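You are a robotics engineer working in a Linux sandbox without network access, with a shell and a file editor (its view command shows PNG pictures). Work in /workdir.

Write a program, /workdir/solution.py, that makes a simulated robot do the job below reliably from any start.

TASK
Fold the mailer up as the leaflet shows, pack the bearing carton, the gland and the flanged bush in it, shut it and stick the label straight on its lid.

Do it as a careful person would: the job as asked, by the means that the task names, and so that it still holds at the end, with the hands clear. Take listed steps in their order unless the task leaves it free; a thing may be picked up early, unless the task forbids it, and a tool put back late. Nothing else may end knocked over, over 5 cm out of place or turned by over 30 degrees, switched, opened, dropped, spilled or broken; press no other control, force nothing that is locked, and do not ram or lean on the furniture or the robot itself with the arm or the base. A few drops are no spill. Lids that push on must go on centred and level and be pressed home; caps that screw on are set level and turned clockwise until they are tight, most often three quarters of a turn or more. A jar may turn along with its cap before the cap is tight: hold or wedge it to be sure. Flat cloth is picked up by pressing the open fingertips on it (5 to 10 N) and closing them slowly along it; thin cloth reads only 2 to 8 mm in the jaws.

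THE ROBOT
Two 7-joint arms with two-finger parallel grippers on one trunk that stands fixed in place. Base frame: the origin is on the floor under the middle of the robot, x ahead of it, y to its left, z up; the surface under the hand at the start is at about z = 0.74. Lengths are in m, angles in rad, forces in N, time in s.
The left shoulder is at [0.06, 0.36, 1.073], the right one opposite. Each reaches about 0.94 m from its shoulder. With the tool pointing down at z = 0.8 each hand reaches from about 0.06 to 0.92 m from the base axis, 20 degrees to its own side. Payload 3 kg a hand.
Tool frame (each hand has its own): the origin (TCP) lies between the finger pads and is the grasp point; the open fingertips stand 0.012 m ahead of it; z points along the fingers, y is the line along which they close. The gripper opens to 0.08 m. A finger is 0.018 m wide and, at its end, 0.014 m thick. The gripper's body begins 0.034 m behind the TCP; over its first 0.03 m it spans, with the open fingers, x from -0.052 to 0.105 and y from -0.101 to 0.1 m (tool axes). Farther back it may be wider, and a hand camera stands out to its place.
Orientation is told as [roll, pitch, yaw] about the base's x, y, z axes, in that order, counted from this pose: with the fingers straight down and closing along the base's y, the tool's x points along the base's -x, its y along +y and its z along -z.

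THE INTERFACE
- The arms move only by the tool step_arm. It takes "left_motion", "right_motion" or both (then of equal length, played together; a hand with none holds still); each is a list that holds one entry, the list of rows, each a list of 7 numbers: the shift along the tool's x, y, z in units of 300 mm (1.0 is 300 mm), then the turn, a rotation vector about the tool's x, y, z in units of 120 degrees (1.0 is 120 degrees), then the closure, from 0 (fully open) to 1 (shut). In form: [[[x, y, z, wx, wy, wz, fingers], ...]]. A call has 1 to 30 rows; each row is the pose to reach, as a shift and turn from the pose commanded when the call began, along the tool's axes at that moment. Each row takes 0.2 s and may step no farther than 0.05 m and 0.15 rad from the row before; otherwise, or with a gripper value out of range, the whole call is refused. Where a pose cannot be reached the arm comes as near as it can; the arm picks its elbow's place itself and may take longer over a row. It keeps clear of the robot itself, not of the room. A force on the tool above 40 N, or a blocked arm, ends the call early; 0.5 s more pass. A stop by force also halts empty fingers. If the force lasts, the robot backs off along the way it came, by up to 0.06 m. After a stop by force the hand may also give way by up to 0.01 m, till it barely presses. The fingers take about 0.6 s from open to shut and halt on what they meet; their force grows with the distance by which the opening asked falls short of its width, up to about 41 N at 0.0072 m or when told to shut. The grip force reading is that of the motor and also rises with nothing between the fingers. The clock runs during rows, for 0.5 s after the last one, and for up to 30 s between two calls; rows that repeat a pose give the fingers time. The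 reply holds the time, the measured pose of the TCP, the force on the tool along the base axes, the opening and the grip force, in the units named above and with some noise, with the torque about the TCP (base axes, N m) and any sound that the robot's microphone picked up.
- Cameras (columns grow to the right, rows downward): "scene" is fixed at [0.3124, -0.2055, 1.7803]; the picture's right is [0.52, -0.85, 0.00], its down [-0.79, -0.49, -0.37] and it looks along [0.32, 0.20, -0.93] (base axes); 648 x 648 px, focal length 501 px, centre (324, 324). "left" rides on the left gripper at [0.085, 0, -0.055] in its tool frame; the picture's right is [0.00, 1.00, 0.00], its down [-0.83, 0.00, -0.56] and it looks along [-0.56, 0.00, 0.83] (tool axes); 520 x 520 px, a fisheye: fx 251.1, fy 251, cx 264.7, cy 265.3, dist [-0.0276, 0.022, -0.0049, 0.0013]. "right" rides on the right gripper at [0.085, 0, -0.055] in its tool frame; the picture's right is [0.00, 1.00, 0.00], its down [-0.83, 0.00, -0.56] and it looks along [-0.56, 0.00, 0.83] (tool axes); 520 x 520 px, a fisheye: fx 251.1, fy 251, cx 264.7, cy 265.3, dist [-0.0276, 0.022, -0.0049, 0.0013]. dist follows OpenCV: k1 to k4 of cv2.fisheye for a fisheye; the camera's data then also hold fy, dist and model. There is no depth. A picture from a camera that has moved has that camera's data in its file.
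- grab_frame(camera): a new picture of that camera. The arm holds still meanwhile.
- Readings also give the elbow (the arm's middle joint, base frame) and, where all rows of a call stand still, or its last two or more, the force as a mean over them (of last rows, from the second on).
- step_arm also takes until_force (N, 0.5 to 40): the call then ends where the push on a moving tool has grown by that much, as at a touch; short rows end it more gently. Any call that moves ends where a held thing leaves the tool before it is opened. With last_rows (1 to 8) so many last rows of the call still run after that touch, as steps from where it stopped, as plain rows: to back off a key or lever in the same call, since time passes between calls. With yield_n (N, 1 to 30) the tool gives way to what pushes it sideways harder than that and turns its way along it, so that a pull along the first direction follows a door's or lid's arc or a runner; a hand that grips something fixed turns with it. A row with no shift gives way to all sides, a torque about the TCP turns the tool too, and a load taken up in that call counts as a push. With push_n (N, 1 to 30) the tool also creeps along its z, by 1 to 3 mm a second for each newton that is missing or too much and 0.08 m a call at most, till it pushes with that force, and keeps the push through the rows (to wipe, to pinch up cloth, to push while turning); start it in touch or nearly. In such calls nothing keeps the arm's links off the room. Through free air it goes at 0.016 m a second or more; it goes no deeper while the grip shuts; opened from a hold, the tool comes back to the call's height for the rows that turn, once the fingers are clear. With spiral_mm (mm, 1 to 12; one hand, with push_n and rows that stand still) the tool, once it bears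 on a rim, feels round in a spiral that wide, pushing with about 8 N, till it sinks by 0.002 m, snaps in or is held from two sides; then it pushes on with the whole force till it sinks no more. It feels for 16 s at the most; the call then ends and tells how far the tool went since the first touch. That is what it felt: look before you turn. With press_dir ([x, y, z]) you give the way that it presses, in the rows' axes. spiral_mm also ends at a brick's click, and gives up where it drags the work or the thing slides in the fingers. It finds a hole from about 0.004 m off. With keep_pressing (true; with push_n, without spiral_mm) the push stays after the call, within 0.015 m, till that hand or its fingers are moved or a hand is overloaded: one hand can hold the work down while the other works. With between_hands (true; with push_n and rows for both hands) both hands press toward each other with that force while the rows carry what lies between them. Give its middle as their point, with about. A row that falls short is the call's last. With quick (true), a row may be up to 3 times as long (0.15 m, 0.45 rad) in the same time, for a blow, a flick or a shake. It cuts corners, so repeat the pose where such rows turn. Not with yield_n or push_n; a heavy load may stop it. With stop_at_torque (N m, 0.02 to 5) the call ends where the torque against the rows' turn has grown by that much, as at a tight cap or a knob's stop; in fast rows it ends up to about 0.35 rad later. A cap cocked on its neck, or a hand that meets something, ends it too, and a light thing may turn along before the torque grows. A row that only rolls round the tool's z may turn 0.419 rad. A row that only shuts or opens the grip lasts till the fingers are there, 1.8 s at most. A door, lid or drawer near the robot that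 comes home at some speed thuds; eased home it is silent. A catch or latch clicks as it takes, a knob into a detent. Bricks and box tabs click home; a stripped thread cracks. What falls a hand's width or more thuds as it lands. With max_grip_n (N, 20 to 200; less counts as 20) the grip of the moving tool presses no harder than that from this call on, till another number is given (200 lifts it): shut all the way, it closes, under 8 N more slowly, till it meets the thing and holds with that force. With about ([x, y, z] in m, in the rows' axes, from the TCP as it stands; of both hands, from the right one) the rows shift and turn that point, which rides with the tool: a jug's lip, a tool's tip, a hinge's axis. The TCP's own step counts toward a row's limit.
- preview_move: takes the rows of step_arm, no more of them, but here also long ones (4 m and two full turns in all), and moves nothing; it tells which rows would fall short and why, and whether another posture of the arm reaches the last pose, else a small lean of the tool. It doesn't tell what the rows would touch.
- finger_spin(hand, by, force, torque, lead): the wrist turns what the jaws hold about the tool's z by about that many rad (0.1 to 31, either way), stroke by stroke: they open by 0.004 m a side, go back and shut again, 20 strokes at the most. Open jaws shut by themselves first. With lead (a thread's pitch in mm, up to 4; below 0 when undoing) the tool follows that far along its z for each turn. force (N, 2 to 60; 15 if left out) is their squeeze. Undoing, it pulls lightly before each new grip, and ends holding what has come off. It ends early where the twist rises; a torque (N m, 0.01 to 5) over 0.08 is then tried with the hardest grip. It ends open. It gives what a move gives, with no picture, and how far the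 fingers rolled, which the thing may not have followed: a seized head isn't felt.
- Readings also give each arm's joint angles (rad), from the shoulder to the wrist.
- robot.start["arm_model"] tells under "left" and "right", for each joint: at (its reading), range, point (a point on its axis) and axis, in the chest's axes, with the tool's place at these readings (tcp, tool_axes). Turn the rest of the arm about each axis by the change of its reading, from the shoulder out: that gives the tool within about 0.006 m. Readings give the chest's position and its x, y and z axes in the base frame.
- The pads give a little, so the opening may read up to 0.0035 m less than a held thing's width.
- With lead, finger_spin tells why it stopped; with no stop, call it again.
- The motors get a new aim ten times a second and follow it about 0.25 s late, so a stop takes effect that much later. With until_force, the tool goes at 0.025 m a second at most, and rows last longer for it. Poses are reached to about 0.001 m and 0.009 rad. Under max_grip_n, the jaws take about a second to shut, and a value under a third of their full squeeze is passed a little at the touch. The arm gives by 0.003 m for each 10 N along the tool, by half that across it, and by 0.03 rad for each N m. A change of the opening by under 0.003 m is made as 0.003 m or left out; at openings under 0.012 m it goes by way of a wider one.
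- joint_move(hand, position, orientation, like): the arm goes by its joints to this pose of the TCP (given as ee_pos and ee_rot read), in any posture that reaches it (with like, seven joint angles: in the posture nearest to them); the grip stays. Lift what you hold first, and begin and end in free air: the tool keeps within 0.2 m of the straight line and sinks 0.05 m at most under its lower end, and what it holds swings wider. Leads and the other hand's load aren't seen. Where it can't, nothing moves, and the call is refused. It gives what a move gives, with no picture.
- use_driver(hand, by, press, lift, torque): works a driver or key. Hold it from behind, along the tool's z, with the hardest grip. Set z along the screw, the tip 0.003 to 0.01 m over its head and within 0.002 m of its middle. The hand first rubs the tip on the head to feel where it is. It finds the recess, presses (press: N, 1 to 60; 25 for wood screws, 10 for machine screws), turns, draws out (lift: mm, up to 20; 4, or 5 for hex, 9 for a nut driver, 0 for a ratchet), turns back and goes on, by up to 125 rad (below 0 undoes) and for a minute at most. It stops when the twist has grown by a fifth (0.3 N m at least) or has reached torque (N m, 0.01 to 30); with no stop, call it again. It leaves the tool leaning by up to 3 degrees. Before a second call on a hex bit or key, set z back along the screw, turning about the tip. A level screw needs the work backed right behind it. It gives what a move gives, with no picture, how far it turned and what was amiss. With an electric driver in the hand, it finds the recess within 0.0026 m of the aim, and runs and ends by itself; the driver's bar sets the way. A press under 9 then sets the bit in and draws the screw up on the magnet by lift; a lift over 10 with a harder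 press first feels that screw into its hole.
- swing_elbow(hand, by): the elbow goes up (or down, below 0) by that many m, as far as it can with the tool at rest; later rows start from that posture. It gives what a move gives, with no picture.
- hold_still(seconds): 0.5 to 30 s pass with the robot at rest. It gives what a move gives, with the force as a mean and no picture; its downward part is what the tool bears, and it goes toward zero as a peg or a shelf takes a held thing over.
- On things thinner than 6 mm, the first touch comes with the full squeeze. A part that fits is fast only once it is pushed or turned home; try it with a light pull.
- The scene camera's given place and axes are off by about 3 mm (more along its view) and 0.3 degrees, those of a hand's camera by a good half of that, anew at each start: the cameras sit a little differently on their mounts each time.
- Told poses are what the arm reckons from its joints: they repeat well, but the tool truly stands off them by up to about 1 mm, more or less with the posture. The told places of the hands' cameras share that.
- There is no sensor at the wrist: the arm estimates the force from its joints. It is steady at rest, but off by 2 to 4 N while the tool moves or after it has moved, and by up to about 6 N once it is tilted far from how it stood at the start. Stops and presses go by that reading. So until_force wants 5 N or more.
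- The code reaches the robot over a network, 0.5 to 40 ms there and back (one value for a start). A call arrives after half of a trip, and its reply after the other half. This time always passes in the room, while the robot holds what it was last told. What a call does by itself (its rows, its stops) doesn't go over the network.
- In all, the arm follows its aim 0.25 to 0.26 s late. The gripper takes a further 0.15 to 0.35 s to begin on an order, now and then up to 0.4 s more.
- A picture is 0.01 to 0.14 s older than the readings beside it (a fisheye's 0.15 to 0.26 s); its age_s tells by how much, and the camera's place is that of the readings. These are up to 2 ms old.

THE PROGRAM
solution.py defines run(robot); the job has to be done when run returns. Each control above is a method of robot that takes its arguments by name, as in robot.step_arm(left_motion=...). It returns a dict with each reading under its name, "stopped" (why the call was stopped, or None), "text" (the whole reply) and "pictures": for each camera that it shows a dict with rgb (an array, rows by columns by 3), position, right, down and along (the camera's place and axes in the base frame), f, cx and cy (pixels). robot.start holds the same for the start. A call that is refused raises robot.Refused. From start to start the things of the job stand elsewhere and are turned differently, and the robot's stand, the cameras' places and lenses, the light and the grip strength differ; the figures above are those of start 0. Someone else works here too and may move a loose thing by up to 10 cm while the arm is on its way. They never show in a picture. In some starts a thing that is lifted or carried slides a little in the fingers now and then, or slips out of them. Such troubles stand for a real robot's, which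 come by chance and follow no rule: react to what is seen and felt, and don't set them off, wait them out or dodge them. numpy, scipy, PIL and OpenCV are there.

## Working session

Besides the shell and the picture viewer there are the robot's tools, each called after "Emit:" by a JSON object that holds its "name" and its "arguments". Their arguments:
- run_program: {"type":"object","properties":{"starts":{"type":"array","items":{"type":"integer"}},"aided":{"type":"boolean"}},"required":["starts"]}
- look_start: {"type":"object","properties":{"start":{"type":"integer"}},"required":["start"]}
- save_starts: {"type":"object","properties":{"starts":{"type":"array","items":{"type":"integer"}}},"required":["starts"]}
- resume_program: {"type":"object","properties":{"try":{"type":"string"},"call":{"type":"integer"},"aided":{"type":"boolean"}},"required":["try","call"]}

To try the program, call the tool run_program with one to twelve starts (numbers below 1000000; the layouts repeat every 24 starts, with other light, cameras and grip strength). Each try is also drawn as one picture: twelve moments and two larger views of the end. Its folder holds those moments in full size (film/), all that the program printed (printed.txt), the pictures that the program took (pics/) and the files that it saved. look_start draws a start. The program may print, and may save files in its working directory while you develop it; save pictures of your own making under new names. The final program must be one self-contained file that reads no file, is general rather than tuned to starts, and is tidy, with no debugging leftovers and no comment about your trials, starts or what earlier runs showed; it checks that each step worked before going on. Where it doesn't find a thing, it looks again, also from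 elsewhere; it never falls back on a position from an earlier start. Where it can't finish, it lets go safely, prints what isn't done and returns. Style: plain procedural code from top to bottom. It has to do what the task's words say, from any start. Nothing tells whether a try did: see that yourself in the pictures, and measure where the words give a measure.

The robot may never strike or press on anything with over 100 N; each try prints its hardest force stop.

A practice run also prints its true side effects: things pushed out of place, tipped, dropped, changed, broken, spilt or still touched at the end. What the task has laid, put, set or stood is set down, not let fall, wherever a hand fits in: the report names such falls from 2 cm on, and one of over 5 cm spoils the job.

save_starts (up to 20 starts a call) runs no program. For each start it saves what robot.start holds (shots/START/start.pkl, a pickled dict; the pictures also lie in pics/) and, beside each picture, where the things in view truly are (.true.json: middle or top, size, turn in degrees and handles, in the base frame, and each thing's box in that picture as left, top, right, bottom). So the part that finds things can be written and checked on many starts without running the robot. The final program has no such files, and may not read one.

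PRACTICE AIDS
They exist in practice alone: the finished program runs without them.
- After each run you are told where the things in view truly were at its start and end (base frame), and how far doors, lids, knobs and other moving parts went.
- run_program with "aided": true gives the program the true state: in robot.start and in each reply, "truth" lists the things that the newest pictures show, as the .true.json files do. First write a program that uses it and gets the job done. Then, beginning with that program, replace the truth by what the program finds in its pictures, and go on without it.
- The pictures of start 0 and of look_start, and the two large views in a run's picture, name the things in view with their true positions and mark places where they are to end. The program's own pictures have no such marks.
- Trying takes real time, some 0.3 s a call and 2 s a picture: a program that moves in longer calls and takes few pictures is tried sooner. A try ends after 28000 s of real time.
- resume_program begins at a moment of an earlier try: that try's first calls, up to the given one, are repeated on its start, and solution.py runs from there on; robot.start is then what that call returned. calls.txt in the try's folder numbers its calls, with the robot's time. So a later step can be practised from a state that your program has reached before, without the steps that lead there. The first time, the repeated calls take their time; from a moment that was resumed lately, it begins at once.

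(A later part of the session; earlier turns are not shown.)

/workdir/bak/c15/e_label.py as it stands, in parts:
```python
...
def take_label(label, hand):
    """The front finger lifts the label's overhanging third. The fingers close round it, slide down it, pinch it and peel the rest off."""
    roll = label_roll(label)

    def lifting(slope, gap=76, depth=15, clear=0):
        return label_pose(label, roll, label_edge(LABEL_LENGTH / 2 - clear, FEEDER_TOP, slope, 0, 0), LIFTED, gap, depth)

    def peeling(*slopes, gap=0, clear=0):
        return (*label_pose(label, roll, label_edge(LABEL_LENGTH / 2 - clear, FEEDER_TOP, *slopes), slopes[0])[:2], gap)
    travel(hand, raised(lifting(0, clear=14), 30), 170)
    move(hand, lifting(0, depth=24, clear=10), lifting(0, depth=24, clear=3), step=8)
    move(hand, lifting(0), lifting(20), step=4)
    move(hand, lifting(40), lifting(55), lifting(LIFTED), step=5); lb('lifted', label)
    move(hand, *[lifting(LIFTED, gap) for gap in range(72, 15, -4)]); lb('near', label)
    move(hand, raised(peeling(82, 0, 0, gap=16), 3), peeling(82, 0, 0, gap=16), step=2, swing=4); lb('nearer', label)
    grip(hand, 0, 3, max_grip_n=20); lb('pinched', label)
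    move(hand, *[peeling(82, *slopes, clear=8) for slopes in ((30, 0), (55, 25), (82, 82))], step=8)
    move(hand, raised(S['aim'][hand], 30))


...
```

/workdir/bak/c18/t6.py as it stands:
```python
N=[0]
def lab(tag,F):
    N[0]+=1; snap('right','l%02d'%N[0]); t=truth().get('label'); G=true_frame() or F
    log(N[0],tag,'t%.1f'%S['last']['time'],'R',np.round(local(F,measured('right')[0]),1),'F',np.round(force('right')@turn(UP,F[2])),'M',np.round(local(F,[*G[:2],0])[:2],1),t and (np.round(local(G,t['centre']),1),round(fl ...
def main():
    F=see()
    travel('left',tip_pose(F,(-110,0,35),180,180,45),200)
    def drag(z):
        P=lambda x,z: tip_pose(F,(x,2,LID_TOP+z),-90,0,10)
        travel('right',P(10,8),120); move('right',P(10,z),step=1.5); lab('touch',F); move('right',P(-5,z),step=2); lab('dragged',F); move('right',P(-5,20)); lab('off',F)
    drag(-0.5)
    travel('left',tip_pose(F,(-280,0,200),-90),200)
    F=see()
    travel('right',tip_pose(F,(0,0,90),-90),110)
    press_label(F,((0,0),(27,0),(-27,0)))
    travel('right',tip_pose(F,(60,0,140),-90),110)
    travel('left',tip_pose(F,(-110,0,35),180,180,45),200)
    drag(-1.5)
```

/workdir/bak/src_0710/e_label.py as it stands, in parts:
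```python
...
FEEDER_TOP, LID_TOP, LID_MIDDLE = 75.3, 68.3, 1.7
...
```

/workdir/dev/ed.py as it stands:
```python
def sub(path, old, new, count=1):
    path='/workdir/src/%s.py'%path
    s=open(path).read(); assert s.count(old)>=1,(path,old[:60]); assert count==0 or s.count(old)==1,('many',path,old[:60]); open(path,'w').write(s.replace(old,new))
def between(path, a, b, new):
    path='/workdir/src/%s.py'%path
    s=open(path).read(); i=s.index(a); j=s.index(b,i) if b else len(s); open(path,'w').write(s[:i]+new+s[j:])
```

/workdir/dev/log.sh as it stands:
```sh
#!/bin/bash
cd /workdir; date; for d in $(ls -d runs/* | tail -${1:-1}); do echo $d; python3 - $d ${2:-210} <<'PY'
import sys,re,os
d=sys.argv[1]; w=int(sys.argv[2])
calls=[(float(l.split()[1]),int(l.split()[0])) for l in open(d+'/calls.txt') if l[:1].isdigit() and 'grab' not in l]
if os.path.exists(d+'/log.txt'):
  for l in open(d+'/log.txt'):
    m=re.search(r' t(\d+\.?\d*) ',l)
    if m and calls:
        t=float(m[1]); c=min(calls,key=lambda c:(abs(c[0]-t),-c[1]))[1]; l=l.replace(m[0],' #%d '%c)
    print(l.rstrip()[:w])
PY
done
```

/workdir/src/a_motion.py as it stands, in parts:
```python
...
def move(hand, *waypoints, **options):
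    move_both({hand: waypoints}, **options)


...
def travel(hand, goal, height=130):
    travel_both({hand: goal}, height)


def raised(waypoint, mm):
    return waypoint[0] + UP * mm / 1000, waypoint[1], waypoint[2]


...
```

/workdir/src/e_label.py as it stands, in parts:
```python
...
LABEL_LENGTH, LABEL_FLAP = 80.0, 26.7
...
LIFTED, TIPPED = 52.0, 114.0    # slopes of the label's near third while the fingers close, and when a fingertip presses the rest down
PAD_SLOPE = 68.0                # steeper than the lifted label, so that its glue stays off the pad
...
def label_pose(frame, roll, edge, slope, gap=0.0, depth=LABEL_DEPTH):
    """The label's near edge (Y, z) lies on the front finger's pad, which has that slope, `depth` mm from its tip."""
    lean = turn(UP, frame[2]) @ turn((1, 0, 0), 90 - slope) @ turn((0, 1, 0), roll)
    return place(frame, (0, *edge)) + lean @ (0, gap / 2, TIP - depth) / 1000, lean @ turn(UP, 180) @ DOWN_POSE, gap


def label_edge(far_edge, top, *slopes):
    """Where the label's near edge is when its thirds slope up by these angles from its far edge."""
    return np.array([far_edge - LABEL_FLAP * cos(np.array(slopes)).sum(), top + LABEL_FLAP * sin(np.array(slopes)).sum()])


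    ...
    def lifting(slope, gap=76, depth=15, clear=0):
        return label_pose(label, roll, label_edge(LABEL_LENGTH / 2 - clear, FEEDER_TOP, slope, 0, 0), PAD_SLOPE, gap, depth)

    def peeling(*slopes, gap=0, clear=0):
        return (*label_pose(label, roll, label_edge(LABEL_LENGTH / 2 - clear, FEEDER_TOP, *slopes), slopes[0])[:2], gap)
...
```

```bash
cd /workdir; cat src/e_label.py; cat dev/b.sh; cat src/t6.py; ls src bak/c18
```

```text
# ---------------------------------------------------------------- the label

LABEL_LENGTH, LABEL_FLAP = 80.0, 26.7
LID_TOP, LID_MIDDLE = 68.3, 1.7
LABEL_DEPTH = 20.0              # mm of the label in the fingers
LIFTED, TIPPED = 52.0, 114.0    # slopes of the label's near third while the fingers close, and when a fingertip presses the rest down
PAD_SLOPE = 68.0                # steeper than the lifted label, so that its glue stays off the pad


def label_roll(label):
    """The sideways lean that keeps the right hand from leaning toward its own shoulder."""
    return np.copysign(20.0, wrap(label[2] + 92 - from_shoulder('right', label)[1]))


def label_pose(frame, roll, edge, slope, gap=0.0, depth=LABEL_DEPTH):
    """The label's near edge (Y, z) lies on the front finger's pad, which has that slope, `depth` mm from its tip."""
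    lean = turn(UP, frame[2]) @ turn((1, 0, 0), 90 - slope) @ turn((0, 1, 0), roll)
    return place(frame, (0, *edge)) + lean @ (0, gap / 2, TIP - depth) / 1000, lean @ turn(UP, 180) @ DOWN_POSE, gap


def label_edge(far_edge, top, *slopes):
    """Where the label's near edge is when its thirds slope up by these angles from its far edge."""
    return np.array([far_edge - LABEL_FLAP * cos(np.array(slopes)).sum(), top + LABEL_FLAP * sin(np.array(slopes)).sum()])


def take_label(label, hand):
    """The front finger lifts the label's overhanging third. The fingers close round it, slide down it, pinch it and peel the rest off."""
    roll = label_roll(label)

    def lifting(slope, gap=76, depth=15, clear=0):
        return label_pose(label, roll, label_edge(LABEL_LENGTH / 2 - clear, FEEDER_TOP, slope, 0, 0), PAD_SLOPE, gap, depth)

    def peeling(*slopes, gap=0, clear=0):
        return (*label_pose(label, roll, label_edge(LABEL_LENGTH / 2 - clear, FEEDER_TOP, *slopes), slopes[0])[:2], gap)
    travel(hand, raised(lifting(0, clear=14), 30), 170)
    move(hand, lifting(0, depth=24, clear=10), lifting(0, depth=24, clear=3), step=8)
    move(hand, lifting(0), lifting(20), step=4)
    move(hand, lifting(40, depth=13), lifting(LIFTED, depth=12), step=4); lb('lifted', label)
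    move(hand, *[lifting(LIFTED, gap, 12) for gap in range(72, 15, -4)], max_grip_n=20); lb('near', label)
    move(hand, raised(peeling(82, 0, 0, gap=16), 3), peeling(82, 0, 0, gap=16), step=2, swing=4); lb('nearer', label)
    grip(hand, 0, 3); lb('pinched', label)
    move(hand, *[peeling(82, *slopes, clear=8) for slopes in ((30, 0), (55, 25), (82, 82))], step=8)
    move(hand, raised(S['aim'][hand], 30))


def lay_label(roll):
    """Lays the label down from its far edge. The rear fingertip presses it on while the front finger leaves its glue."""
    def laying(*slopes, gap=0):
        return label_pose(S['frame'], roll, label_edge(LID_MIDDLE + LABEL_LENGTH / 2, LID_TOP, *slopes), slopes[0], gap)

    def pressing(gap):
        position, rotation, _ = laying(TIPPED, 0, 0)
        return 2 * position - laying(TIPPED, 0, 0, gap=gap)[0] - 0.0055 * UP, rotation, gap
    for _ in range(3):
        travel('right', raised(laying(72, 72, 72), 30), 185)
        if not has_moved('right'):
            break
    move('right', raised(laying(72, 72, 72), 10), step=10)
    move('right', *[laying(*slopes) for slopes in ((72, 72, 72), (72, 60, 45), (72, 45, 20), (76, 28, 0), (TIPPED, 10, 0))], step=6, swing=5); lb('a_down')
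    move('right', pressing(0), pressing(0), step=1.5); lb('b_press')
    move('right', *[pressing(gap) for gap in range(4, 45, 4)]); lb('c_open')
    move('right', raised(pressing(44), 50), step=12); lb('d_off')


def press_label(frame):
    travel('right', tip_pose(frame, (0, 0, LID_TOP + 25), -90), 110)
    for gap, y in product((0, 26), (0, 27, -27)):
        down = [tip_pose(frame, (0, LID_MIDDLE + y, LID_TOP + z), -90, gap=gap) for z in (4, 1, -1, -3, -5, -7, -7, 4)]
        move('right', *down, step=12)


def fetch_label():
    """Peels the label off its feeder with the right hand, or from where it has slid to on it. Returns where it lay."""
    label = S['label']
    travel('right', tip_pose((max(0.4, label[0] + 0.03), label[1], 0), (0, 0, FEEDER_TOP + 110), 180, gap=80), 200)
    label = see_label(take_pictures('right'), label, 0.03)
    for _ in range(4):
        attempt(take_label, label, 'right')
        pictures = take_pictures('right'); keep(pictures, 'taken')
        score, left_behind = find_label(pictures, label, 0.06, feeder=False); log('left on feeder %.2f' % score, np.round(local(label, (*left_behind[:2], TABLE)), 1), left_behind[2] - label[2]); lab('taken', label)
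        if score > 0.6:
            label = left_behind
        elif S['aim']['right'][2] == 0:
            return label
    raise Trouble('the label did not come off its feeder')


def stick_label():
    travel('left', rest_pose('left'), 250)
    lay_label(label_roll(fetch_label())); lab('laid', S['frame'])
    for _ in range(3):
        press_label(S['frame'])
        travel('right', tip_pose(S['frame'], (0, 50, 190), -90, gap=80), 200)
        if not has_moved('right'):
            break
    middle = (*place(S['frame'], (0, LID_MIDDLE, 0))[:2], S['frame'][2])
    pictures = take_pictures('right'); keep(pictures, 'onlid')
    score, label = fit_label(pictures, middle, LID_TOP, (14, 10, 7, 5, 3, 2)); log('on lid %.2f' % score, np.round(local(middle, (*label[:2], TABLE)), 1), round(label[2] - middle[2], 1)); lab('pressed', S['frame'])
    check(score > 0.8 and abs(label[2] - middle[2]) < 8, 'the label does not lie straight on the lid')


# ---------------------------------------------------------------- the job

def stand_clear():
    """Sets down a part that is still held, lets go, and takes the hands away."""
    for hand in HANDS:
        position, rotation = measured(hand)
        if S['aim'][hand][2] == 0 and opening(hand) > 20:
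            adopt(hand)
            play({hand: [(np.array([*position[:2], TABLE + (GRASP_HEIGHT + TIP) / 1000]), rotation, 0)]}, step=5, until_force=8)
        if position[2] < TABLE + 0.19:
            back_off(hand)
    play({hand: route(hand, rest_pose(hand), 270) for hand in HANDS})


def run(robot):
    begin(robot)
    steps = [('finding the things', survey), ('raising the front wall', bring_to_work), ('folding the mailer up', erect),
             ('packing the parts', pack), ('shutting the lid', shut), ('sticking the label on', stick_label)]; steps = resumed(steps)
    try:
        while steps:
            steps[0][1]()
            del steps[0]; stage(steps)
        print('The mailer is folded, packed, shut and labelled.')
    except (Trouble, robot.Refused) as trouble:
        print('Stopped, as %s. Not done: %s.' % (trouble, ', '.join(name for name, _ in steps))); failed(trouble)
    stand_clear()
#!/bin/bash
cd /workdir; dev/mk.sh src/a_motion.py src/a_see.py src/b_carry.py src/c_fold.py src/d_lid.py src/e_label.py src/dbg.py "$@"
SHOW=('none',)
from scipy.optimize import least_squares
def lb(tag,F=None):
    F=F or S['frame']; snap('scene'); quick('lb%02d_%s'%(COUNT[0],tag)); COUNT[0]+=1; t=truth().get('label')
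    log('lb',tag,'t%.1f'%S['last']['time'],'g%.1f'%opening('right'),'R',np.round(local(F,measured('right')[0]),1),'F',force('right'),t and (np.round(local(F,t['centre']),1).tolist(),round(float(wrap(t['yaw']-F[2])),1),t['tilt'],t['foot_top_z']))
def setup(robot):
    begin(robot); S.update(mount={h:np.zeros(6) for h in HANDS},parts={}); G=see(); t=truth()['label']; T=(*t['centre'][:2],t['yaw']); log(t)
    roll=label_roll(T)
    def res(f):
        p,R,_=raised(label_pose(f, roll, label_edge(LABEL_LENGTH / 2 - 14, FEEDER_TOP, 0, 0, 0), PAD_SLOPE, 76, 15),30); q,Q=measured('right')
        return np.r_[(p-q)*1000, np.degrees(Rot.from_matrix(R.T@Q).as_rotvec())]
    home=tuple(least_squares(res,T).x); log('home',home,'true',T,'res',np.round(res(home),2),'roll',roll,'box',G)
    S['label']=home; S['frame']=G
    S['folds']={**{n:90 for n in PANELS if n!='floor'},'left wing':95,'right wing':95}; S['angles']=dict(S['folds'])
    return home
def run(robot):
    home=setup(robot)
    take_label(home,'right'); lb('taken',home)
    if truth().get('label',{}).get('centre',[0,0,1])[2]>0.83:
        lay_label(label_roll(home)); lab('laid',S['frame'])
def quick(name):
    Image.fromarray(note(S['robot'].grab_frame(camera='right'))['pictures']['right']['rgb']).save(name+'.png')
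def see():
    for c in ('scene','left','right'): note(S['robot'].grab_frame(camera=c))
    return true_frame()
bak/c18:
a_motion.py
a_see.py
b_carry.py
c_fold.py
d_lid.py
dbg.py
e_label.py
solution_v2.py
solution_v3.py
t1.py
t2.py
t3.py
t4.py
t5.py
t6.py
t7.py
t8.py
t9.py

src:
a_motion.py
a_see.py
b_carry.py
c_fold.py
d_lid.py
dbg.py
e_label.py
t1.py
t2.py
t3.py
t4.py
t5.py
t6.py
t7.py
t8.py
t9.py
```

```bash
cd /workdir; ls -lt src | head -5; grep -n "def B\|slope + 26\|slope+26" -r src | head; f=$(ls -t src/t*.py | head -1); cat $f
```

```text
total 136
-rw-r--r-- 1 agent agent  3456 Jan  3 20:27 t8.py
-rw-r--r-- 1 agent agent  6742 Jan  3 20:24 e_label.py
-rw-r--r-- 1 agent agent  1949 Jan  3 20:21 t7.py
-rw-r--r-- 1 agent agent  1582 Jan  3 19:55 t6.py
SHOW=('none',)
from scipy.optimize import least_squares
def lb(tag,F=None):
    F=F or S['frame']; snap('scene'); quick('lb%02d_%s'%(COUNT[0],tag)); COUNT[0]+=1; t=truth().get('label')
    log('lb',tag,'t%.1f'%S['last']['time'],'g%.1f'%opening('right'),'R',np.round(local(F,measured('right')[0]),1),'F',force('right'),t and (np.round(local(F,t['centre']),1).tolist(),round(float(wrap(t['yaw']-F[2])),1),t['tilt'],t['foot_top_z']))
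def setup(robot):
    begin(robot); S.update(mount={h:np.zeros(6) for h in HANDS},parts={}); G=see(); t=truth()['label']; T=(*t['centre'][:2],t['yaw']); log(t)
    roll=label_roll(T)
    def res(f):
        p,R,_=raised(label_pose(f, roll, label_edge(LABEL_LENGTH / 2 - 14, FEEDER_TOP, 0, 0, 0), PAD_SLOPE, 76, 15),30); q,Q=measured('right')
        return np.r_[(p-q)*1000, np.degrees(Rot.from_matrix(R.T@Q).as_rotvec())]
    home=tuple(least_squares(res,T).x); log('home',home,'true',T,'res',np.round(res(home),2),'roll',roll,'box',G)
    S['label']=home; S['frame']=G
    S['folds']={**{n:90 for n in PANELS if n!='floor'},'left wing':95,'right wing':95}; S['angles']=dict(S['folds'])
    return home
def run(robot):
    home=setup(robot)
    take_label(home,'right'); lb('taken',home)
    if truth().get('label',{}).get('centre',[0,0,1])[2]>0.83:
        lay_label(label_roll(home)); lab('laid',S['frame'])
def quick(name):
    Image.fromarray(note(S['robot'].grab_frame(camera='right'))['pictures']['right']['rgb']).save(name+'.png')
def see():
    for c in ('scene','left','right'): note(S['robot'].grab_frame(camera=c))
    return true_frame()
def trial(v,label,dz):
    hand='right'; roll=label_roll(label); top=FEEDER_TOP+dz; out=[]
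    def L(slope, gap=76, depth=15, clear=0, pad=PAD_SLOPE):
        return label_pose(label, roll, label_edge(LABEL_LENGTH / 2 - clear, top, slope, 0, 0), pad, gap, depth)
    def P(*slopes, gap=0, clear=0):
        return (*label_pose(label, roll, label_edge(LABEL_LENGTH / 2 - clear, top, *slopes), slopes[0])[:2], gap)
    def rec():
        note(S['robot'].grab_frame(camera='right')); t=truth()['label']; out.append('Fz%3.0f Y%4.1f top%3.0f |'%(force(hand)[2],local(S['T'],t['centre'])[1],t['foot_top_z'][1]*1000-815)); return t
    travel(hand, raised(L(0, clear=14), 30), 0)
    move(hand, L(0, depth=24, clear=10), L(0, depth=24, clear=3), step=8)
    if v=='O':
        move(hand, L(0), L(20), step=4)
        move(hand, L(40, depth=13), L(LIFTED, depth=12), step=4)
        move(hand, *[L(LIFTED, gap, 12) for gap in range(72, 15, -4)], max_grip_n=20); rec()
        move(hand, raised(P(82, 0, 0, gap=16), 3), P(82, 0, 0, gap=16), step=2, swing=4); rec()
    else:
        B=lambda s,g=76: L(s,g,16.5+s/37,0,max(68,s+26))
        move(hand, B(0), B(20), step=4)
        move(hand, B(40), B(56), step=4)
        move(hand, *[B(56, gap) for gap in range(72, 15, -4)], max_grip_n=20); rec()
        move(hand, P(82, 0, 0, gap=16), step=2); rec()
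    move(hand, L(45,16,4,0,82), L(20,16,-2,0,82), L(0,16,-8,8,82), step=4); move(hand, raised(S['aim'][hand],20)); t=rec()
    return out,t
def run(robot):
    setup(robot); t=truth()['label']
    for v in 'BO':
        for dz in (0,1,-1):
            for e,w in ((2.3,-0.4),(1,0.6),(0,-0.6),(-1,0.4),(-2.3,0)):
                T=S['T']=(*t['centre'][:2],t['yaw'])
                out,t=trial(v,(*place(T,(0,e,0))[:2],T[2]+w),dz); log(v,'%4.1f %2d'%(e,dz),*out)
                if abs(local(S['label'],t['centre'])[1])>12: return
```

```bash
cd /workdir; cat > /tmp/e.py <<'E'
import sys; sys.path.insert(0,'dev')
from ed import *
sub('e_label',"LIFTED, TIPPED = 52.0, 114.0","LIFTED, TIPPED = 56.0, 114.0")
sub('e_label',"PAD_SLOPE = 68.0                # steeper than the lifted label, so that its glue stays off the pad","PAD_SLOPE, PAD_LEAD = 68.0, 26.0  # the lifting pad's least slope, and its least lead on the label's, which keeps the glue off it")
sub('e_label',"The fingers close round it, slide down it, pinch it and peel the rest off.","The fingers close round it, pinch it and peel the rest off.")
sub('e_label','''    def lifting(slope, gap=76, depth=15, clear=0):
        return label_pose(label, roll, label_edge(LABEL_LENGTH / 2 - clear, FEEDER_TOP, slope, 0, 0), PAD_SLOPE, gap, depth)
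''','''    def lifting(slope, gap=76, depth=16.5, clear=0):
        edge = label_edge(LABEL_LENGTH / 2 - clear, FEEDER_TOP, slope, 0, 0)
        return label_pose(label, roll, edge, max(PAD_SLOPE, slope + PAD_LEAD), gap, depth + slope / 37)
''')
sub('e_label',"travel(hand, raised(lifting(0, clear=14), 30), 170)","travel(hand, raised(lifting(0, depth=15, clear=14), 30), 170)")
sub('e_label',"move(hand, lifting(40, depth=13), lifting(LIFTED, depth=12), step=4)","move(hand, lifting(40), lifting(LIFTED), step=4)")
sub('e_label',"lifting(LIFTED, gap, 12) for gap","lifting(LIFTED, gap) for gap")
sub('e_label',"move(hand, raised(peeling(82, 0, 0, gap=16), 3), peeling(82, 0, 0, gap=16), step=2, swing=4)","move(hand, peeling(82, 0, 0, gap=16), step=2)")
E
python3 /tmp/e.py; sed -n 1,50p src/e_label.py; grep -n "^def move" -A12 src/a_motion.py; dev/b.sh src/t6.py
```

```text
# ---------------------------------------------------------------- the label

LABEL_LENGTH, LABEL_FLAP = 80.0, 26.7
LID_TOP, LID_MIDDLE = 68.3, 1.7
LABEL_DEPTH = 20.0              # mm of the label in the fingers
LIFTED, TIPPED = 56.0, 114.0    # slopes of the label's near third while the fingers close, and when a fingertip presses the rest down
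PAD_SLOPE, PAD_LEAD = 68.0, 26.0  # the lifting pad's least slope, and its least lead on the label's, which keeps the glue off it


def label_roll(label):
    """The sideways lean that keeps the right hand from leaning toward its own shoulder."""
    return np.copysign(20.0, wrap(label[2] + 92 - from_shoulder('right', label)[1]))


def label_pose(frame, roll, edge, slope, gap=0.0, depth=LABEL_DEPTH):
    """The label's near edge (Y, z) lies on the front finger's pad, which has that slope, `depth` mm from its tip."""
    lean = turn(UP, frame[2]) @ turn((1, 0, 0), 90 - slope) @ turn((0, 1, 0), roll)
    return place(frame, (0, *edge)) + lean @ (0, gap / 2, TIP - depth) / 1000, lean @ turn(UP, 180) @ DOWN_POSE, gap


def label_edge(far_edge, top, *slopes):
    """Where the label's near edge is when its thirds slope up by these angles from its far edge."""
    return np.array([far_edge - LABEL_FLAP * cos(np.array(slopes)).sum(), top + LABEL_FLAP * sin(np.array(slopes)).sum()])


def take_label(label, hand):
    """The front finger lifts the label's overhanging third. The fingers close round it, pinch it and peel the rest off."""
    roll = label_roll(label)

    def lifting(slope, gap=76, depth=16.5, clear=0):
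        edge = label_edge(LABEL_LENGTH / 2 - clear, FEEDER_TOP, slope, 0, 0)
        return label_pose(label, roll, edge, max(PAD_SLOPE, slope + PAD_LEAD), gap, depth + slope / 37)

    def peeling(*slopes, gap=0, clear=0):
        return (*label_pose(label, roll, label_edge(LABEL_LENGTH / 2 - clear, FEEDER_TOP, *slopes), slopes[0])[:2], gap)
    travel(hand, raised(lifting(0, depth=15, clear=14), 30), 170)
    move(hand, lifting(0, depth=24, clear=10), lifting(0, depth=24, clear=3), step=8)
    move(hand, lifting(0), lifting(20), step=4)
    move(hand, lifting(40), lifting(LIFTED), step=4); lb('lifted', label)
    move(hand, *[lifting(LIFTED, gap) for gap in range(72, 15, -4)], max_grip_n=20); lb('near', label)
    move(hand, peeling(82, 0, 0, gap=16), step=2); lb('nearer', label)
    grip(hand, 0, 3); lb('pinched', label)
    move(hand, *[peeling(82, *slopes, clear=8) for slopes in ((30, 0), (55, 25), (82, 82))], step=8)
    move(hand, raised(S['aim'][hand], 30))


def lay_label(roll):
    """Lays the label down from its far edge. The rear fingertip presses it on while the front finger leaves its glue."""
169:def move_both(paths, **options):
170-    stop = play(paths, **options)
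171-    if stop:
172-        raise Trouble('a move was stopped: %s' % stop)
173-
174-
175:def move(hand, *waypoints, **options):
176-    move_both({hand: waypoints}, **options)
177-
178-
179-def grip(hand, gap, rows=2, **options):
180-    move(hand, *[(None, None, gap)] * rows, **options)
181-
182-
183-def let_go(hand, gap):
184-    grip(hand, gap, 4)
185-
186-
187-def yaw_of(hand, position, rotation):
```

Emit:
{"name": "resume_program", "arguments": {"try": "166_start257", "call": 376, "aided": true}}

```text
start 257: the program ran to its end; ended at 694 s after 41 calls; force stops 0; side effects: none; picture: runs/176_start257/film.png
truly, at the start (base frame, m): mailer middle [0.562, 0.043, 0.741], turned 65.0 degrees; bearing carton middle [0.637, 0.348, 0.748], turned -13.0 degrees; mailer inside top [0.558, 0.045, 0.743], turned 65.0 degrees; gland middle [0.537, 0.324, 0.748], turned 132.0 degrees; flanged bush middle [0.425, 0.409, 0.749], turned -149.0 degrees; label middle [0.55, -0.332, 0.815], turned -100.0 degrees; mailer left outer wall middle [0.506, -0.075, 0.741], turned to -0.0 degrees (shut 90.0, open 0.0); mailer left wall top middle [0.49, -0.107, 0.741], turned to 0.0 degrees (shut 90.0, open 0.0); mailer left back ear middle [0.428, -0.028, 0.741], turned to 0.0 degrees (shut 90.0, open 0.0); mailer left inner wall middle [0.475, -0.139, 0.741], turned to 0.0 degrees (shut 90.0, open 0.0); mailer left front ear middle [0.591, -0.105, 0.741], turned to -0.0 degrees (shut 90.0, open 0.0); mailer back wall middle [0.479, 0.083, 0.741], turned to -0.0 degrees (shut 90.0, open 0.0); mailer left lid wing middle [0.35, 0.021, 0.741], turned to 0.0 degrees (shut 90.0, open 0.0); mailer front wall middle [0.644, 0.004, 0.741], turned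 to 0.0 degrees (shut 90.0, open 0.0); mailer lid middle [0.398, 0.121, 0.741], turned to -0.0 degrees (shut 90.0, open 0.0); mailer right lid wing middle [0.445, 0.222, 0.741], turned to 0.0 degrees (shut 90.0, open 0.0)
truly, at the end (base frame, m): label middle [0.485, 0.106, 0.807], turned -90.0 degrees; mailer lid middle [0.488, 0.109, 0.804], turned to 91.1 degrees (shut 90.0, open 0.0); mailer front wall middle [0.428, 0.109, 0.774], turned to 89.2 degrees (shut 90.0, open 0.0); mailer tuck flap middle [0.431, 0.109, 0.773], turned to 88.5 degrees (shut 90.0, open 0.0); mailer right wall top middle [0.486, 0.013, 0.807], turned to 88.2 degrees (shut 90.0, open 0.0); mailer left wall top middle [0.489, 0.204, 0.807], turned to 89.5 degrees (shut 90.0, open 0.0); mailer right lid wing middle [0.487, 0.027, 0.781], turned to 103.2 degrees (shut 90.0, open 0.0); mailer back wall middle [0.546, 0.108, 0.774], turned to 91.2 degrees (shut 90.0, open 0.0); mailer left lid wing middle [0.489, 0.195, 0.78], turned to 90.7 degrees (shut 90.0, open 0.0); mailer right inner wall middle [0.486, 0.017, 0.775], turned to 91.1 degrees (shut 90.0, open 0.0); mailer right outer wall middle [0.486, 0.01, 0.774], turned to 89.6 degrees (shut 90.0, open 0.0); mailer left inner wall middle [0.489, 0.2, 0.775], turned to 89.8 degrees (shut 90.0, open 0.0); mailer left outer wall middle [0.489, 0.207, 0.774], turned to 89.6 degrees (shut 90.0, open 0.0)
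truly, parts that move: mailer left outer wall turns from 90 (shut) to 0 (open) degrees: -0 at the start, -0 to 89.6 on the way, 89.6 at the end; mailer left wall top turns from 90 (shut) to 0 (open) degrees: 0 at the start, 0 to 89.6 on the way, 89.5 at the end; mailer left back ear turns from 90 (shut) to 0 (open) degrees: 0 at the start, 0 to 0 on the way, 0 at the end; mailer left inner wall turns from 90 (shut) to 0 (open) degrees: 0 at the start, 0 to 89.8 on the way, 89.8 at the end; mailer left front ear turns from 90 (shut) to 0 (open) degrees: -0 at the start, -0 to -0 on the way, -0 at the end; mailer back wall turns from 90 (shut) to 0 (open) degrees: -0 at the start, -0 to 91.2 on the way, 91.2 at the end; mailer left lid wing turns from 90 (shut) to 0 (open) degrees: 0 at the start, 0 to 90.8 on the way, 90.7 at the end; mailer front wall turns from 90 (shut) to 0 (open) degrees: 0 at the start, 0 to 89.3 on the way, 89.2 at the end
```

```bash
cd /workdir; dev/log.sh 1 200 | tail -20
```

```text
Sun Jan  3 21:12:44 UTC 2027
runs/176_start257
{'name': 'label', 'centre': [0.55, -0.332, 0.815], 'size': [0.06, 0.08, 0.0], 'yaw': -100.0, 'tilt': 0, 'foot_top_z': [0.815, 0.816]}
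home (np.float64(0.5522063490501931), np.float64(-0.3306837119000555), np.float64(-100.32781748076012)) true (0.55, -0.332, -100.0) res [-0.    0.    1.02 -0.16 -0.11 -0.01] roll -20.0 box (np.float64
lb lifted #383 g75.9 R [ 2.8 10.  97.9] F [-0.5  0.  -0.4] ([1.4, 5.1, 87.0], 0.3, 0, [0.815, 0.839])
lb near #386 g15.8 R [  2.7 -19.2  94.1] F [ 0.3 -1.   0.3] ([1.4, 5.1, 87.0], 0.3, 0, [0.815, 0.839])
lb nearer #389 g15.8 R [  3.1 -16.   95. ] F [ 0.2 -1.1 -0.5] ([1.2, 6.1, 88.0], 0.3, 0, [0.815, 0.841])
lb pinched #392 g0.4 R [  3.2 -16.   95.1] F [-1.1 -2.4  0.6] ([1.3, 11.2, 89.0], 0.3, 1, [0.815, 0.843])
lb taken #396 g0.4 R [  3.4  21.8 177.4] F [ 0.2 -1.9 -0.5] ([1.6, 26.5, 145.0], 0.3, 82, [0.846, 0.925])
v06 r #401 fit 1 err(0.6 -1.8 -0.1) moved 0.1 lw=95/91 rw=95/103
lb a_down #404 g0.4 R [ 3.6 -5.9 91.3] F [-0.7 -2.   3. ] ([2.3, 12.3, 83.0], 0.1, 14, [0.807, 0.838])
lb b_press #407 g0.4 R [ 3.  -5.5 83.4] F [-3.  -3.7  8.3] ([1.2, 13.3, 78.0], 0.1, 1, [0.805, 0.831])
lb c_open #410 g43.6 R [  2.5 -23.5  92.8] F [ 2.3 -2.1  9.1] ([0.5, 2.3, 67.0], 1.1, 2, [0.805, 0.809])
lb d_off #413 g43.6 R [  3.9 -26.2 140.1] F [-0.7 -2.9  3. ] ([1.5, 2.3, 67.0], 1.1, 2, [0.805, 0.809])
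label laid #416 g43.6 ([2.6, -2.4, 67.0], 0.8, 2, [0.805, 0.809]) 91.1
```

Emit:
{"name": "resume_program", "arguments": {"try": "166_start260", "call": 372, "aided": true}}

```text
start 260: the program ran to its end; ended at 693 s after 41 calls; force stops 0; side effects: none; picture: runs/177_start260/film.png
truly, at the start (base frame, m): mailer middle [0.426, 0.038, 0.741], turned -83.0 degrees; bearing carton middle [0.613, 0.299, 0.748], turned -71.0 degrees; mailer inside top [0.43, 0.038, 0.743], turned -83.0 degrees; gland middle [0.432, 0.329, 0.748], turned 111.0 degrees; flanged bush middle [0.533, 0.237, 0.749], turned 59.0 degrees; label middle [0.569, -0.331, 0.815], turned -104.0 degrees; mailer right back ear middle [0.531, -0.071, 0.741], turned to 0.0 degrees (shut 90.0, open 0.0); mailer right outer wall middle [0.442, -0.092, 0.741], turned to -0.0 degrees (shut 90.0, open 0.0); mailer right wall top middle [0.447, -0.128, 0.741], turned to 0.0 degrees (shut 90.0, open 0.0); mailer right inner wall middle [0.451, -0.163, 0.741], turned to 0.0 degrees (shut 90.0, open 0.0); mailer back wall middle [0.517, 0.049, 0.741], turned to -0.0 degrees (shut 90.0, open 0.0); mailer right front ear middle [0.352, -0.094, 0.741], turned to -0.0 degrees (shut 90.0, open 0.0); mailer right lid wing middle [0.62, -0.05, 0.741], turned to 0.0 degrees (shut 90.0, open 0.0); mailer front wall middle [0.336, 0.027, 0.741], turned to 0.0 degrees (shut 90.0, open 0.0); mailer lid middle [0.606, 0.06, 0.741], turned to -0.0 degrees (shut 90.0, open 0.0); mailer left inner wall middle [0.402, 0.238, 0.741], turned to 0.0 degrees (shut 90.0, open 0.0)
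truly, at the end (base frame, m): label middle [0.487, 0.113, 0.807], turned -88.0 degrees; mailer lid middle [0.484, 0.116, 0.804], turned to 91.1 degrees (shut 90.0, open 0.0); mailer front wall middle [0.424, 0.114, 0.774], turned to 89.2 degrees (shut 90.0, open 0.0); mailer tuck flap middle [0.427, 0.114, 0.773], turned to 88.5 degrees (shut 90.0, open 0.0); mailer right wall top middle [0.487, 0.021, 0.807], turned to 89.2 degrees (shut 90.0, open 0.0); mailer left wall top middle [0.48, 0.211, 0.807], turned to 89.5 degrees (shut 90.0, open 0.0); mailer right lid wing middle [0.487, 0.034, 0.781], turned to 103.2 degrees (shut 90.0, open 0.0); mailer back wall middle [0.542, 0.118, 0.774], turned to 91.2 degrees (shut 90.0, open 0.0); mailer left lid wing middle [0.481, 0.202, 0.78], turned to 92.8 degrees (shut 90.0, open 0.0); mailer right inner wall middle [0.487, 0.024, 0.775], turned to 90.1 degrees (shut 90.0, open 0.0); mailer left inner wall middle [0.48, 0.207, 0.775], turned to 89.9 degrees (shut 90.0, open 0.0); mailer right outer wall middle [0.487, 0.017, 0.774], turned to 89.6 degrees (shut 90.0, open 0.0); mailer left outer wall middle [0.48, 0.214, 0.774], turned to 89.6 degrees (shut 90.0, open 0.0); leaflet middle [0.875, -0.052, 0.873], turned -103.0 degrees
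truly, parts that move: mailer right back ear turns from 90 (shut) to 0 (open) degrees: 0 at the start, 0 to 0 on the way, 0 at the end; mailer right outer wall turns from 90 (shut) to 0 (open) degrees: -0 at the start, -0 to 89.6 on the way, 89.6 at the end; mailer right wall top turns from 90 (shut) to 0 (open) degrees: 0 at the start, 0 to 89.3 on the way, 89.2 at the end; mailer right inner wall turns from 90 (shut) to 0 (open) degrees: 0 at the start, 0 to 90.1 on the way, 90.1 at the end; mailer back wall turns from 90 (shut) to 0 (open) degrees: -0 at the start, -0 to 91.2 on the way, 91.2 at the end; mailer right front ear turns from 90 (shut) to 0 (open) degrees: -0 at the start, -0 to -0 on the way, -0 at the end; mailer right lid wing turns from 90 (shut) to 0 (open) degrees: 0 at the start, 0 to 103.2 on the way, 103.2 at the end; mailer front wall turns from 90 (shut) to 0 (open) degrees: 0 at the start, 0 to 89.3 on the way, 89.2 at the end
```

```bash
cd /workdir; dev/log.sh 1 200 | tail -20
```

```text
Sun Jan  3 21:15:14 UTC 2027
runs/177_start260
{'name': 'label', 'centre': [0.569, -0.331, 0.815], 'size': [0.06, 0.08, 0.0], 'yaw': -104.0, 'tilt': 0, 'foot_top_z': [0.815, 0.816]}
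home (np.float64(0.5705257216762064), np.float64(-0.3286365362395561), np.float64(-104.07601677563855)) true (0.569, -0.331, -104.0) res [ 0.    0.    0.32  0.1  -0.08  0.07] roll -20.0 box (np.float6
lb lifted #379 g75.9 R [ 2.1 10.3 96.8] F [-0.3 -1.9  1.1] ([3.1, 5.4, 87.0], 0.1, 0, [0.815, 0.839])
lb near #382 g16.1 R [  1.9 -19.5  92.9] F [ 0.2 -0.2  0.7] ([3.1, 5.4, 87.0], 0.1, 0, [0.815, 0.839])
lb nearer #385 g16.1 R [  2.3 -15.5  94.7] F [-1.5 -0.2 -0.2] ([2.7, 7.3, 88.0], 0.1, 0, [0.815, 0.841])
lb pinched #388 g0.4 R [  2.2 -15.5  94.8] F [-1.5 -0.6  0.7] ([2.4, 12.4, 89.0], 0.1, 1, [0.815, 0.842])
lb taken #392 g0.4 R [  3.5  22.3 176.4] F [ 0.8 -1.5 -0.5] ([4.1, 26.3, 145.0], 0.1, 82, [0.845, 0.925])
v06 r #397 fit 1 err(0.2 0.8 0.0) moved 0.0 rw=95/103
lb a_down #400 g0.4 R [ 3.4 -3.4 92. ] F [-1.7 -0.4  2.6] ([3.8, 15.5, 83.0], -0.2, 14, [0.807, 0.839])
lb b_press #403 g0.4 R [ 2.3 -3.2 84. ] F [-0.3  0.2  6.7] ([2.8, 15.5, 79.0], -0.2, 0, [0.806, 0.831])
lb c_open #406 g43.6 R [  1.9 -21.   93.2] F [ 3.5 -0.2  7.1] ([2.4, 5.5, 67.0], -0.2, 2, [0.805, 0.808])
lb d_off #409 g43.6 R [  3.  -23.4 140.2] F [ 0.6  0.3 -0.2] ([2.4, 4.5, 67.0], -0.2, 2, [0.805, 0.808])
label laid #412 g43.6 ([2.9, 3.5, 67.0], -0.1, 2, [0.805, 0.808]) 91.1
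```

```bash
cd /workdir; mkdir -p bak/c19; cp src/*.py bak/c19/; python3 dev/strip.py; cp solution.py bak/c19/solution_v4.py; wc -l solution.py; diff solution.py bak/c18/solution_v3.py
```

```text
undefined set()
unused set()
semicolons []
1597 lines; longest 163
1596 solution.py
1474,1475c1474,1475
< LIFTED, TIPPED = 56.0, 114.0    # slopes of the label's near third while the fingers close, and when a fingertip presses the rest down
< PAD_SLOPE, PAD_LEAD = 68.0, 26.0  # the lifting pad's least slope, and its least lead on the label's, which keeps the glue off it
---
> LIFTED, TIPPED = 52.0, 114.0    # slopes of the label's near third while the fingers close, and when a fingertip presses the rest down
> PAD_SLOPE = 68.0                # steeper than the lifted label, so that its glue stays off the pad
1495c1495
<     """The front finger lifts the label's overhanging third. The fingers close round it, pinch it and peel the rest off."""
---
>     """The front finger lifts the label's overhanging third. The fingers close round it, slide down it, pinch it and peel the rest off."""
1498,1500c1498,1499
<     def lifting(slope, gap=76, depth=16.5, clear=0):
<         edge = label_edge(LABEL_LENGTH / 2 - clear, FEEDER_TOP, slope, 0, 0)
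<         return label_pose(label, roll, edge, max(PAD_SLOPE, slope + PAD_LEAD), gap, depth + slope / 37)
---
>     def lifting(slope, gap=76, depth=15, clear=0):
>         return label_pose(label, roll, label_edge(LABEL_LENGTH / 2 - clear, FEEDER_TOP, slope, 0, 0), PAD_SLOPE, gap, depth)
1504c1503
<     travel(hand, raised(lifting(0, depth=15, clear=14), 30), 170)
---
>     travel(hand, raised(lifting(0, clear=14), 30), 170)
1507,1509c1506,1508
<     move(hand, lifting(40), lifting(LIFTED), step=4)
<     move(hand, *[lifting(LIFTED, gap) for gap in range(72, 15, -4)], max_grip_n=20)
<     move(hand, peeling(82, 0, 0, gap=16), step=2)
---
>     move(hand, lifting(40, depth=13), lifting(LIFTED, depth=12), step=4)
>     move(hand, *[lifting(LIFTED, gap, 12) for gap in range(72, 15, -4)], max_grip_n=20)
>     move(hand, raised(peeling(82, 0, 0, gap=16), 3), peeling(82, 0, 0, gap=16), step=2, swing=4)
1540a1540,1549
> def draw_label_back(label, home):
>     """Two fingertips draw a label that has slid on its feeder back to where it overhung."""
>     def on(frame, z):
>         return tip_pose(frame, (0, 20, FEEDER_TOP + z), -90, gap=24)
>     travel('right', on(label, 25), 170)
>     move('right', on(label, 3), step=10)
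>     move('right', on(label, -1.5), on(home, -1.5), step=2, swing=2)
>     move('right', on(home, 25), step=8)
> 
> 
1542,1545c1551
<     """Peels the label off its feeder with the right hand, or from where it has slid to on it. Returns where it lay."""
<     label = S['label']
<     travel('right', tip_pose((max(0.4, label[0] + 0.03), label[1], 0), (0, 0, FEEDER_TOP + 110), 180, gap=80), 200)
<     label = see_label(take_pictures('right'), label, 0.03)
---
>     """Peels the label off its feeder with the right hand. Returns where it lay."""
1547c1553,1556
<         attempt(take_label, label, 'right')
---
>         home = S['label']
>         travel('right', tip_pose((max(0.4, home[0] + 0.03), home[1], 0), (0, 0, FEEDER_TOP + 110), 180, gap=80), 200)
>         home = see_label(take_pictures('right'), home, 0.03)
>         attempt(take_label, home, 'right')
1549,1553c1558,1562
<         score, left_behind = find_label(pictures, label, 0.06, feeder=False)
<         if score > 0.6:
<             label = left_behind
<         elif S['aim']['right'][2] == 0:
<             return label
---
>         score, label = find_label(pictures, home, 0.06, feeder=False)
>         if score < 0.6 and S['aim']['right'][2] == 0:
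>             return home
>         if score > 0.6 and apart(label, home) > 5:
>             draw_label_back(label, home)
```

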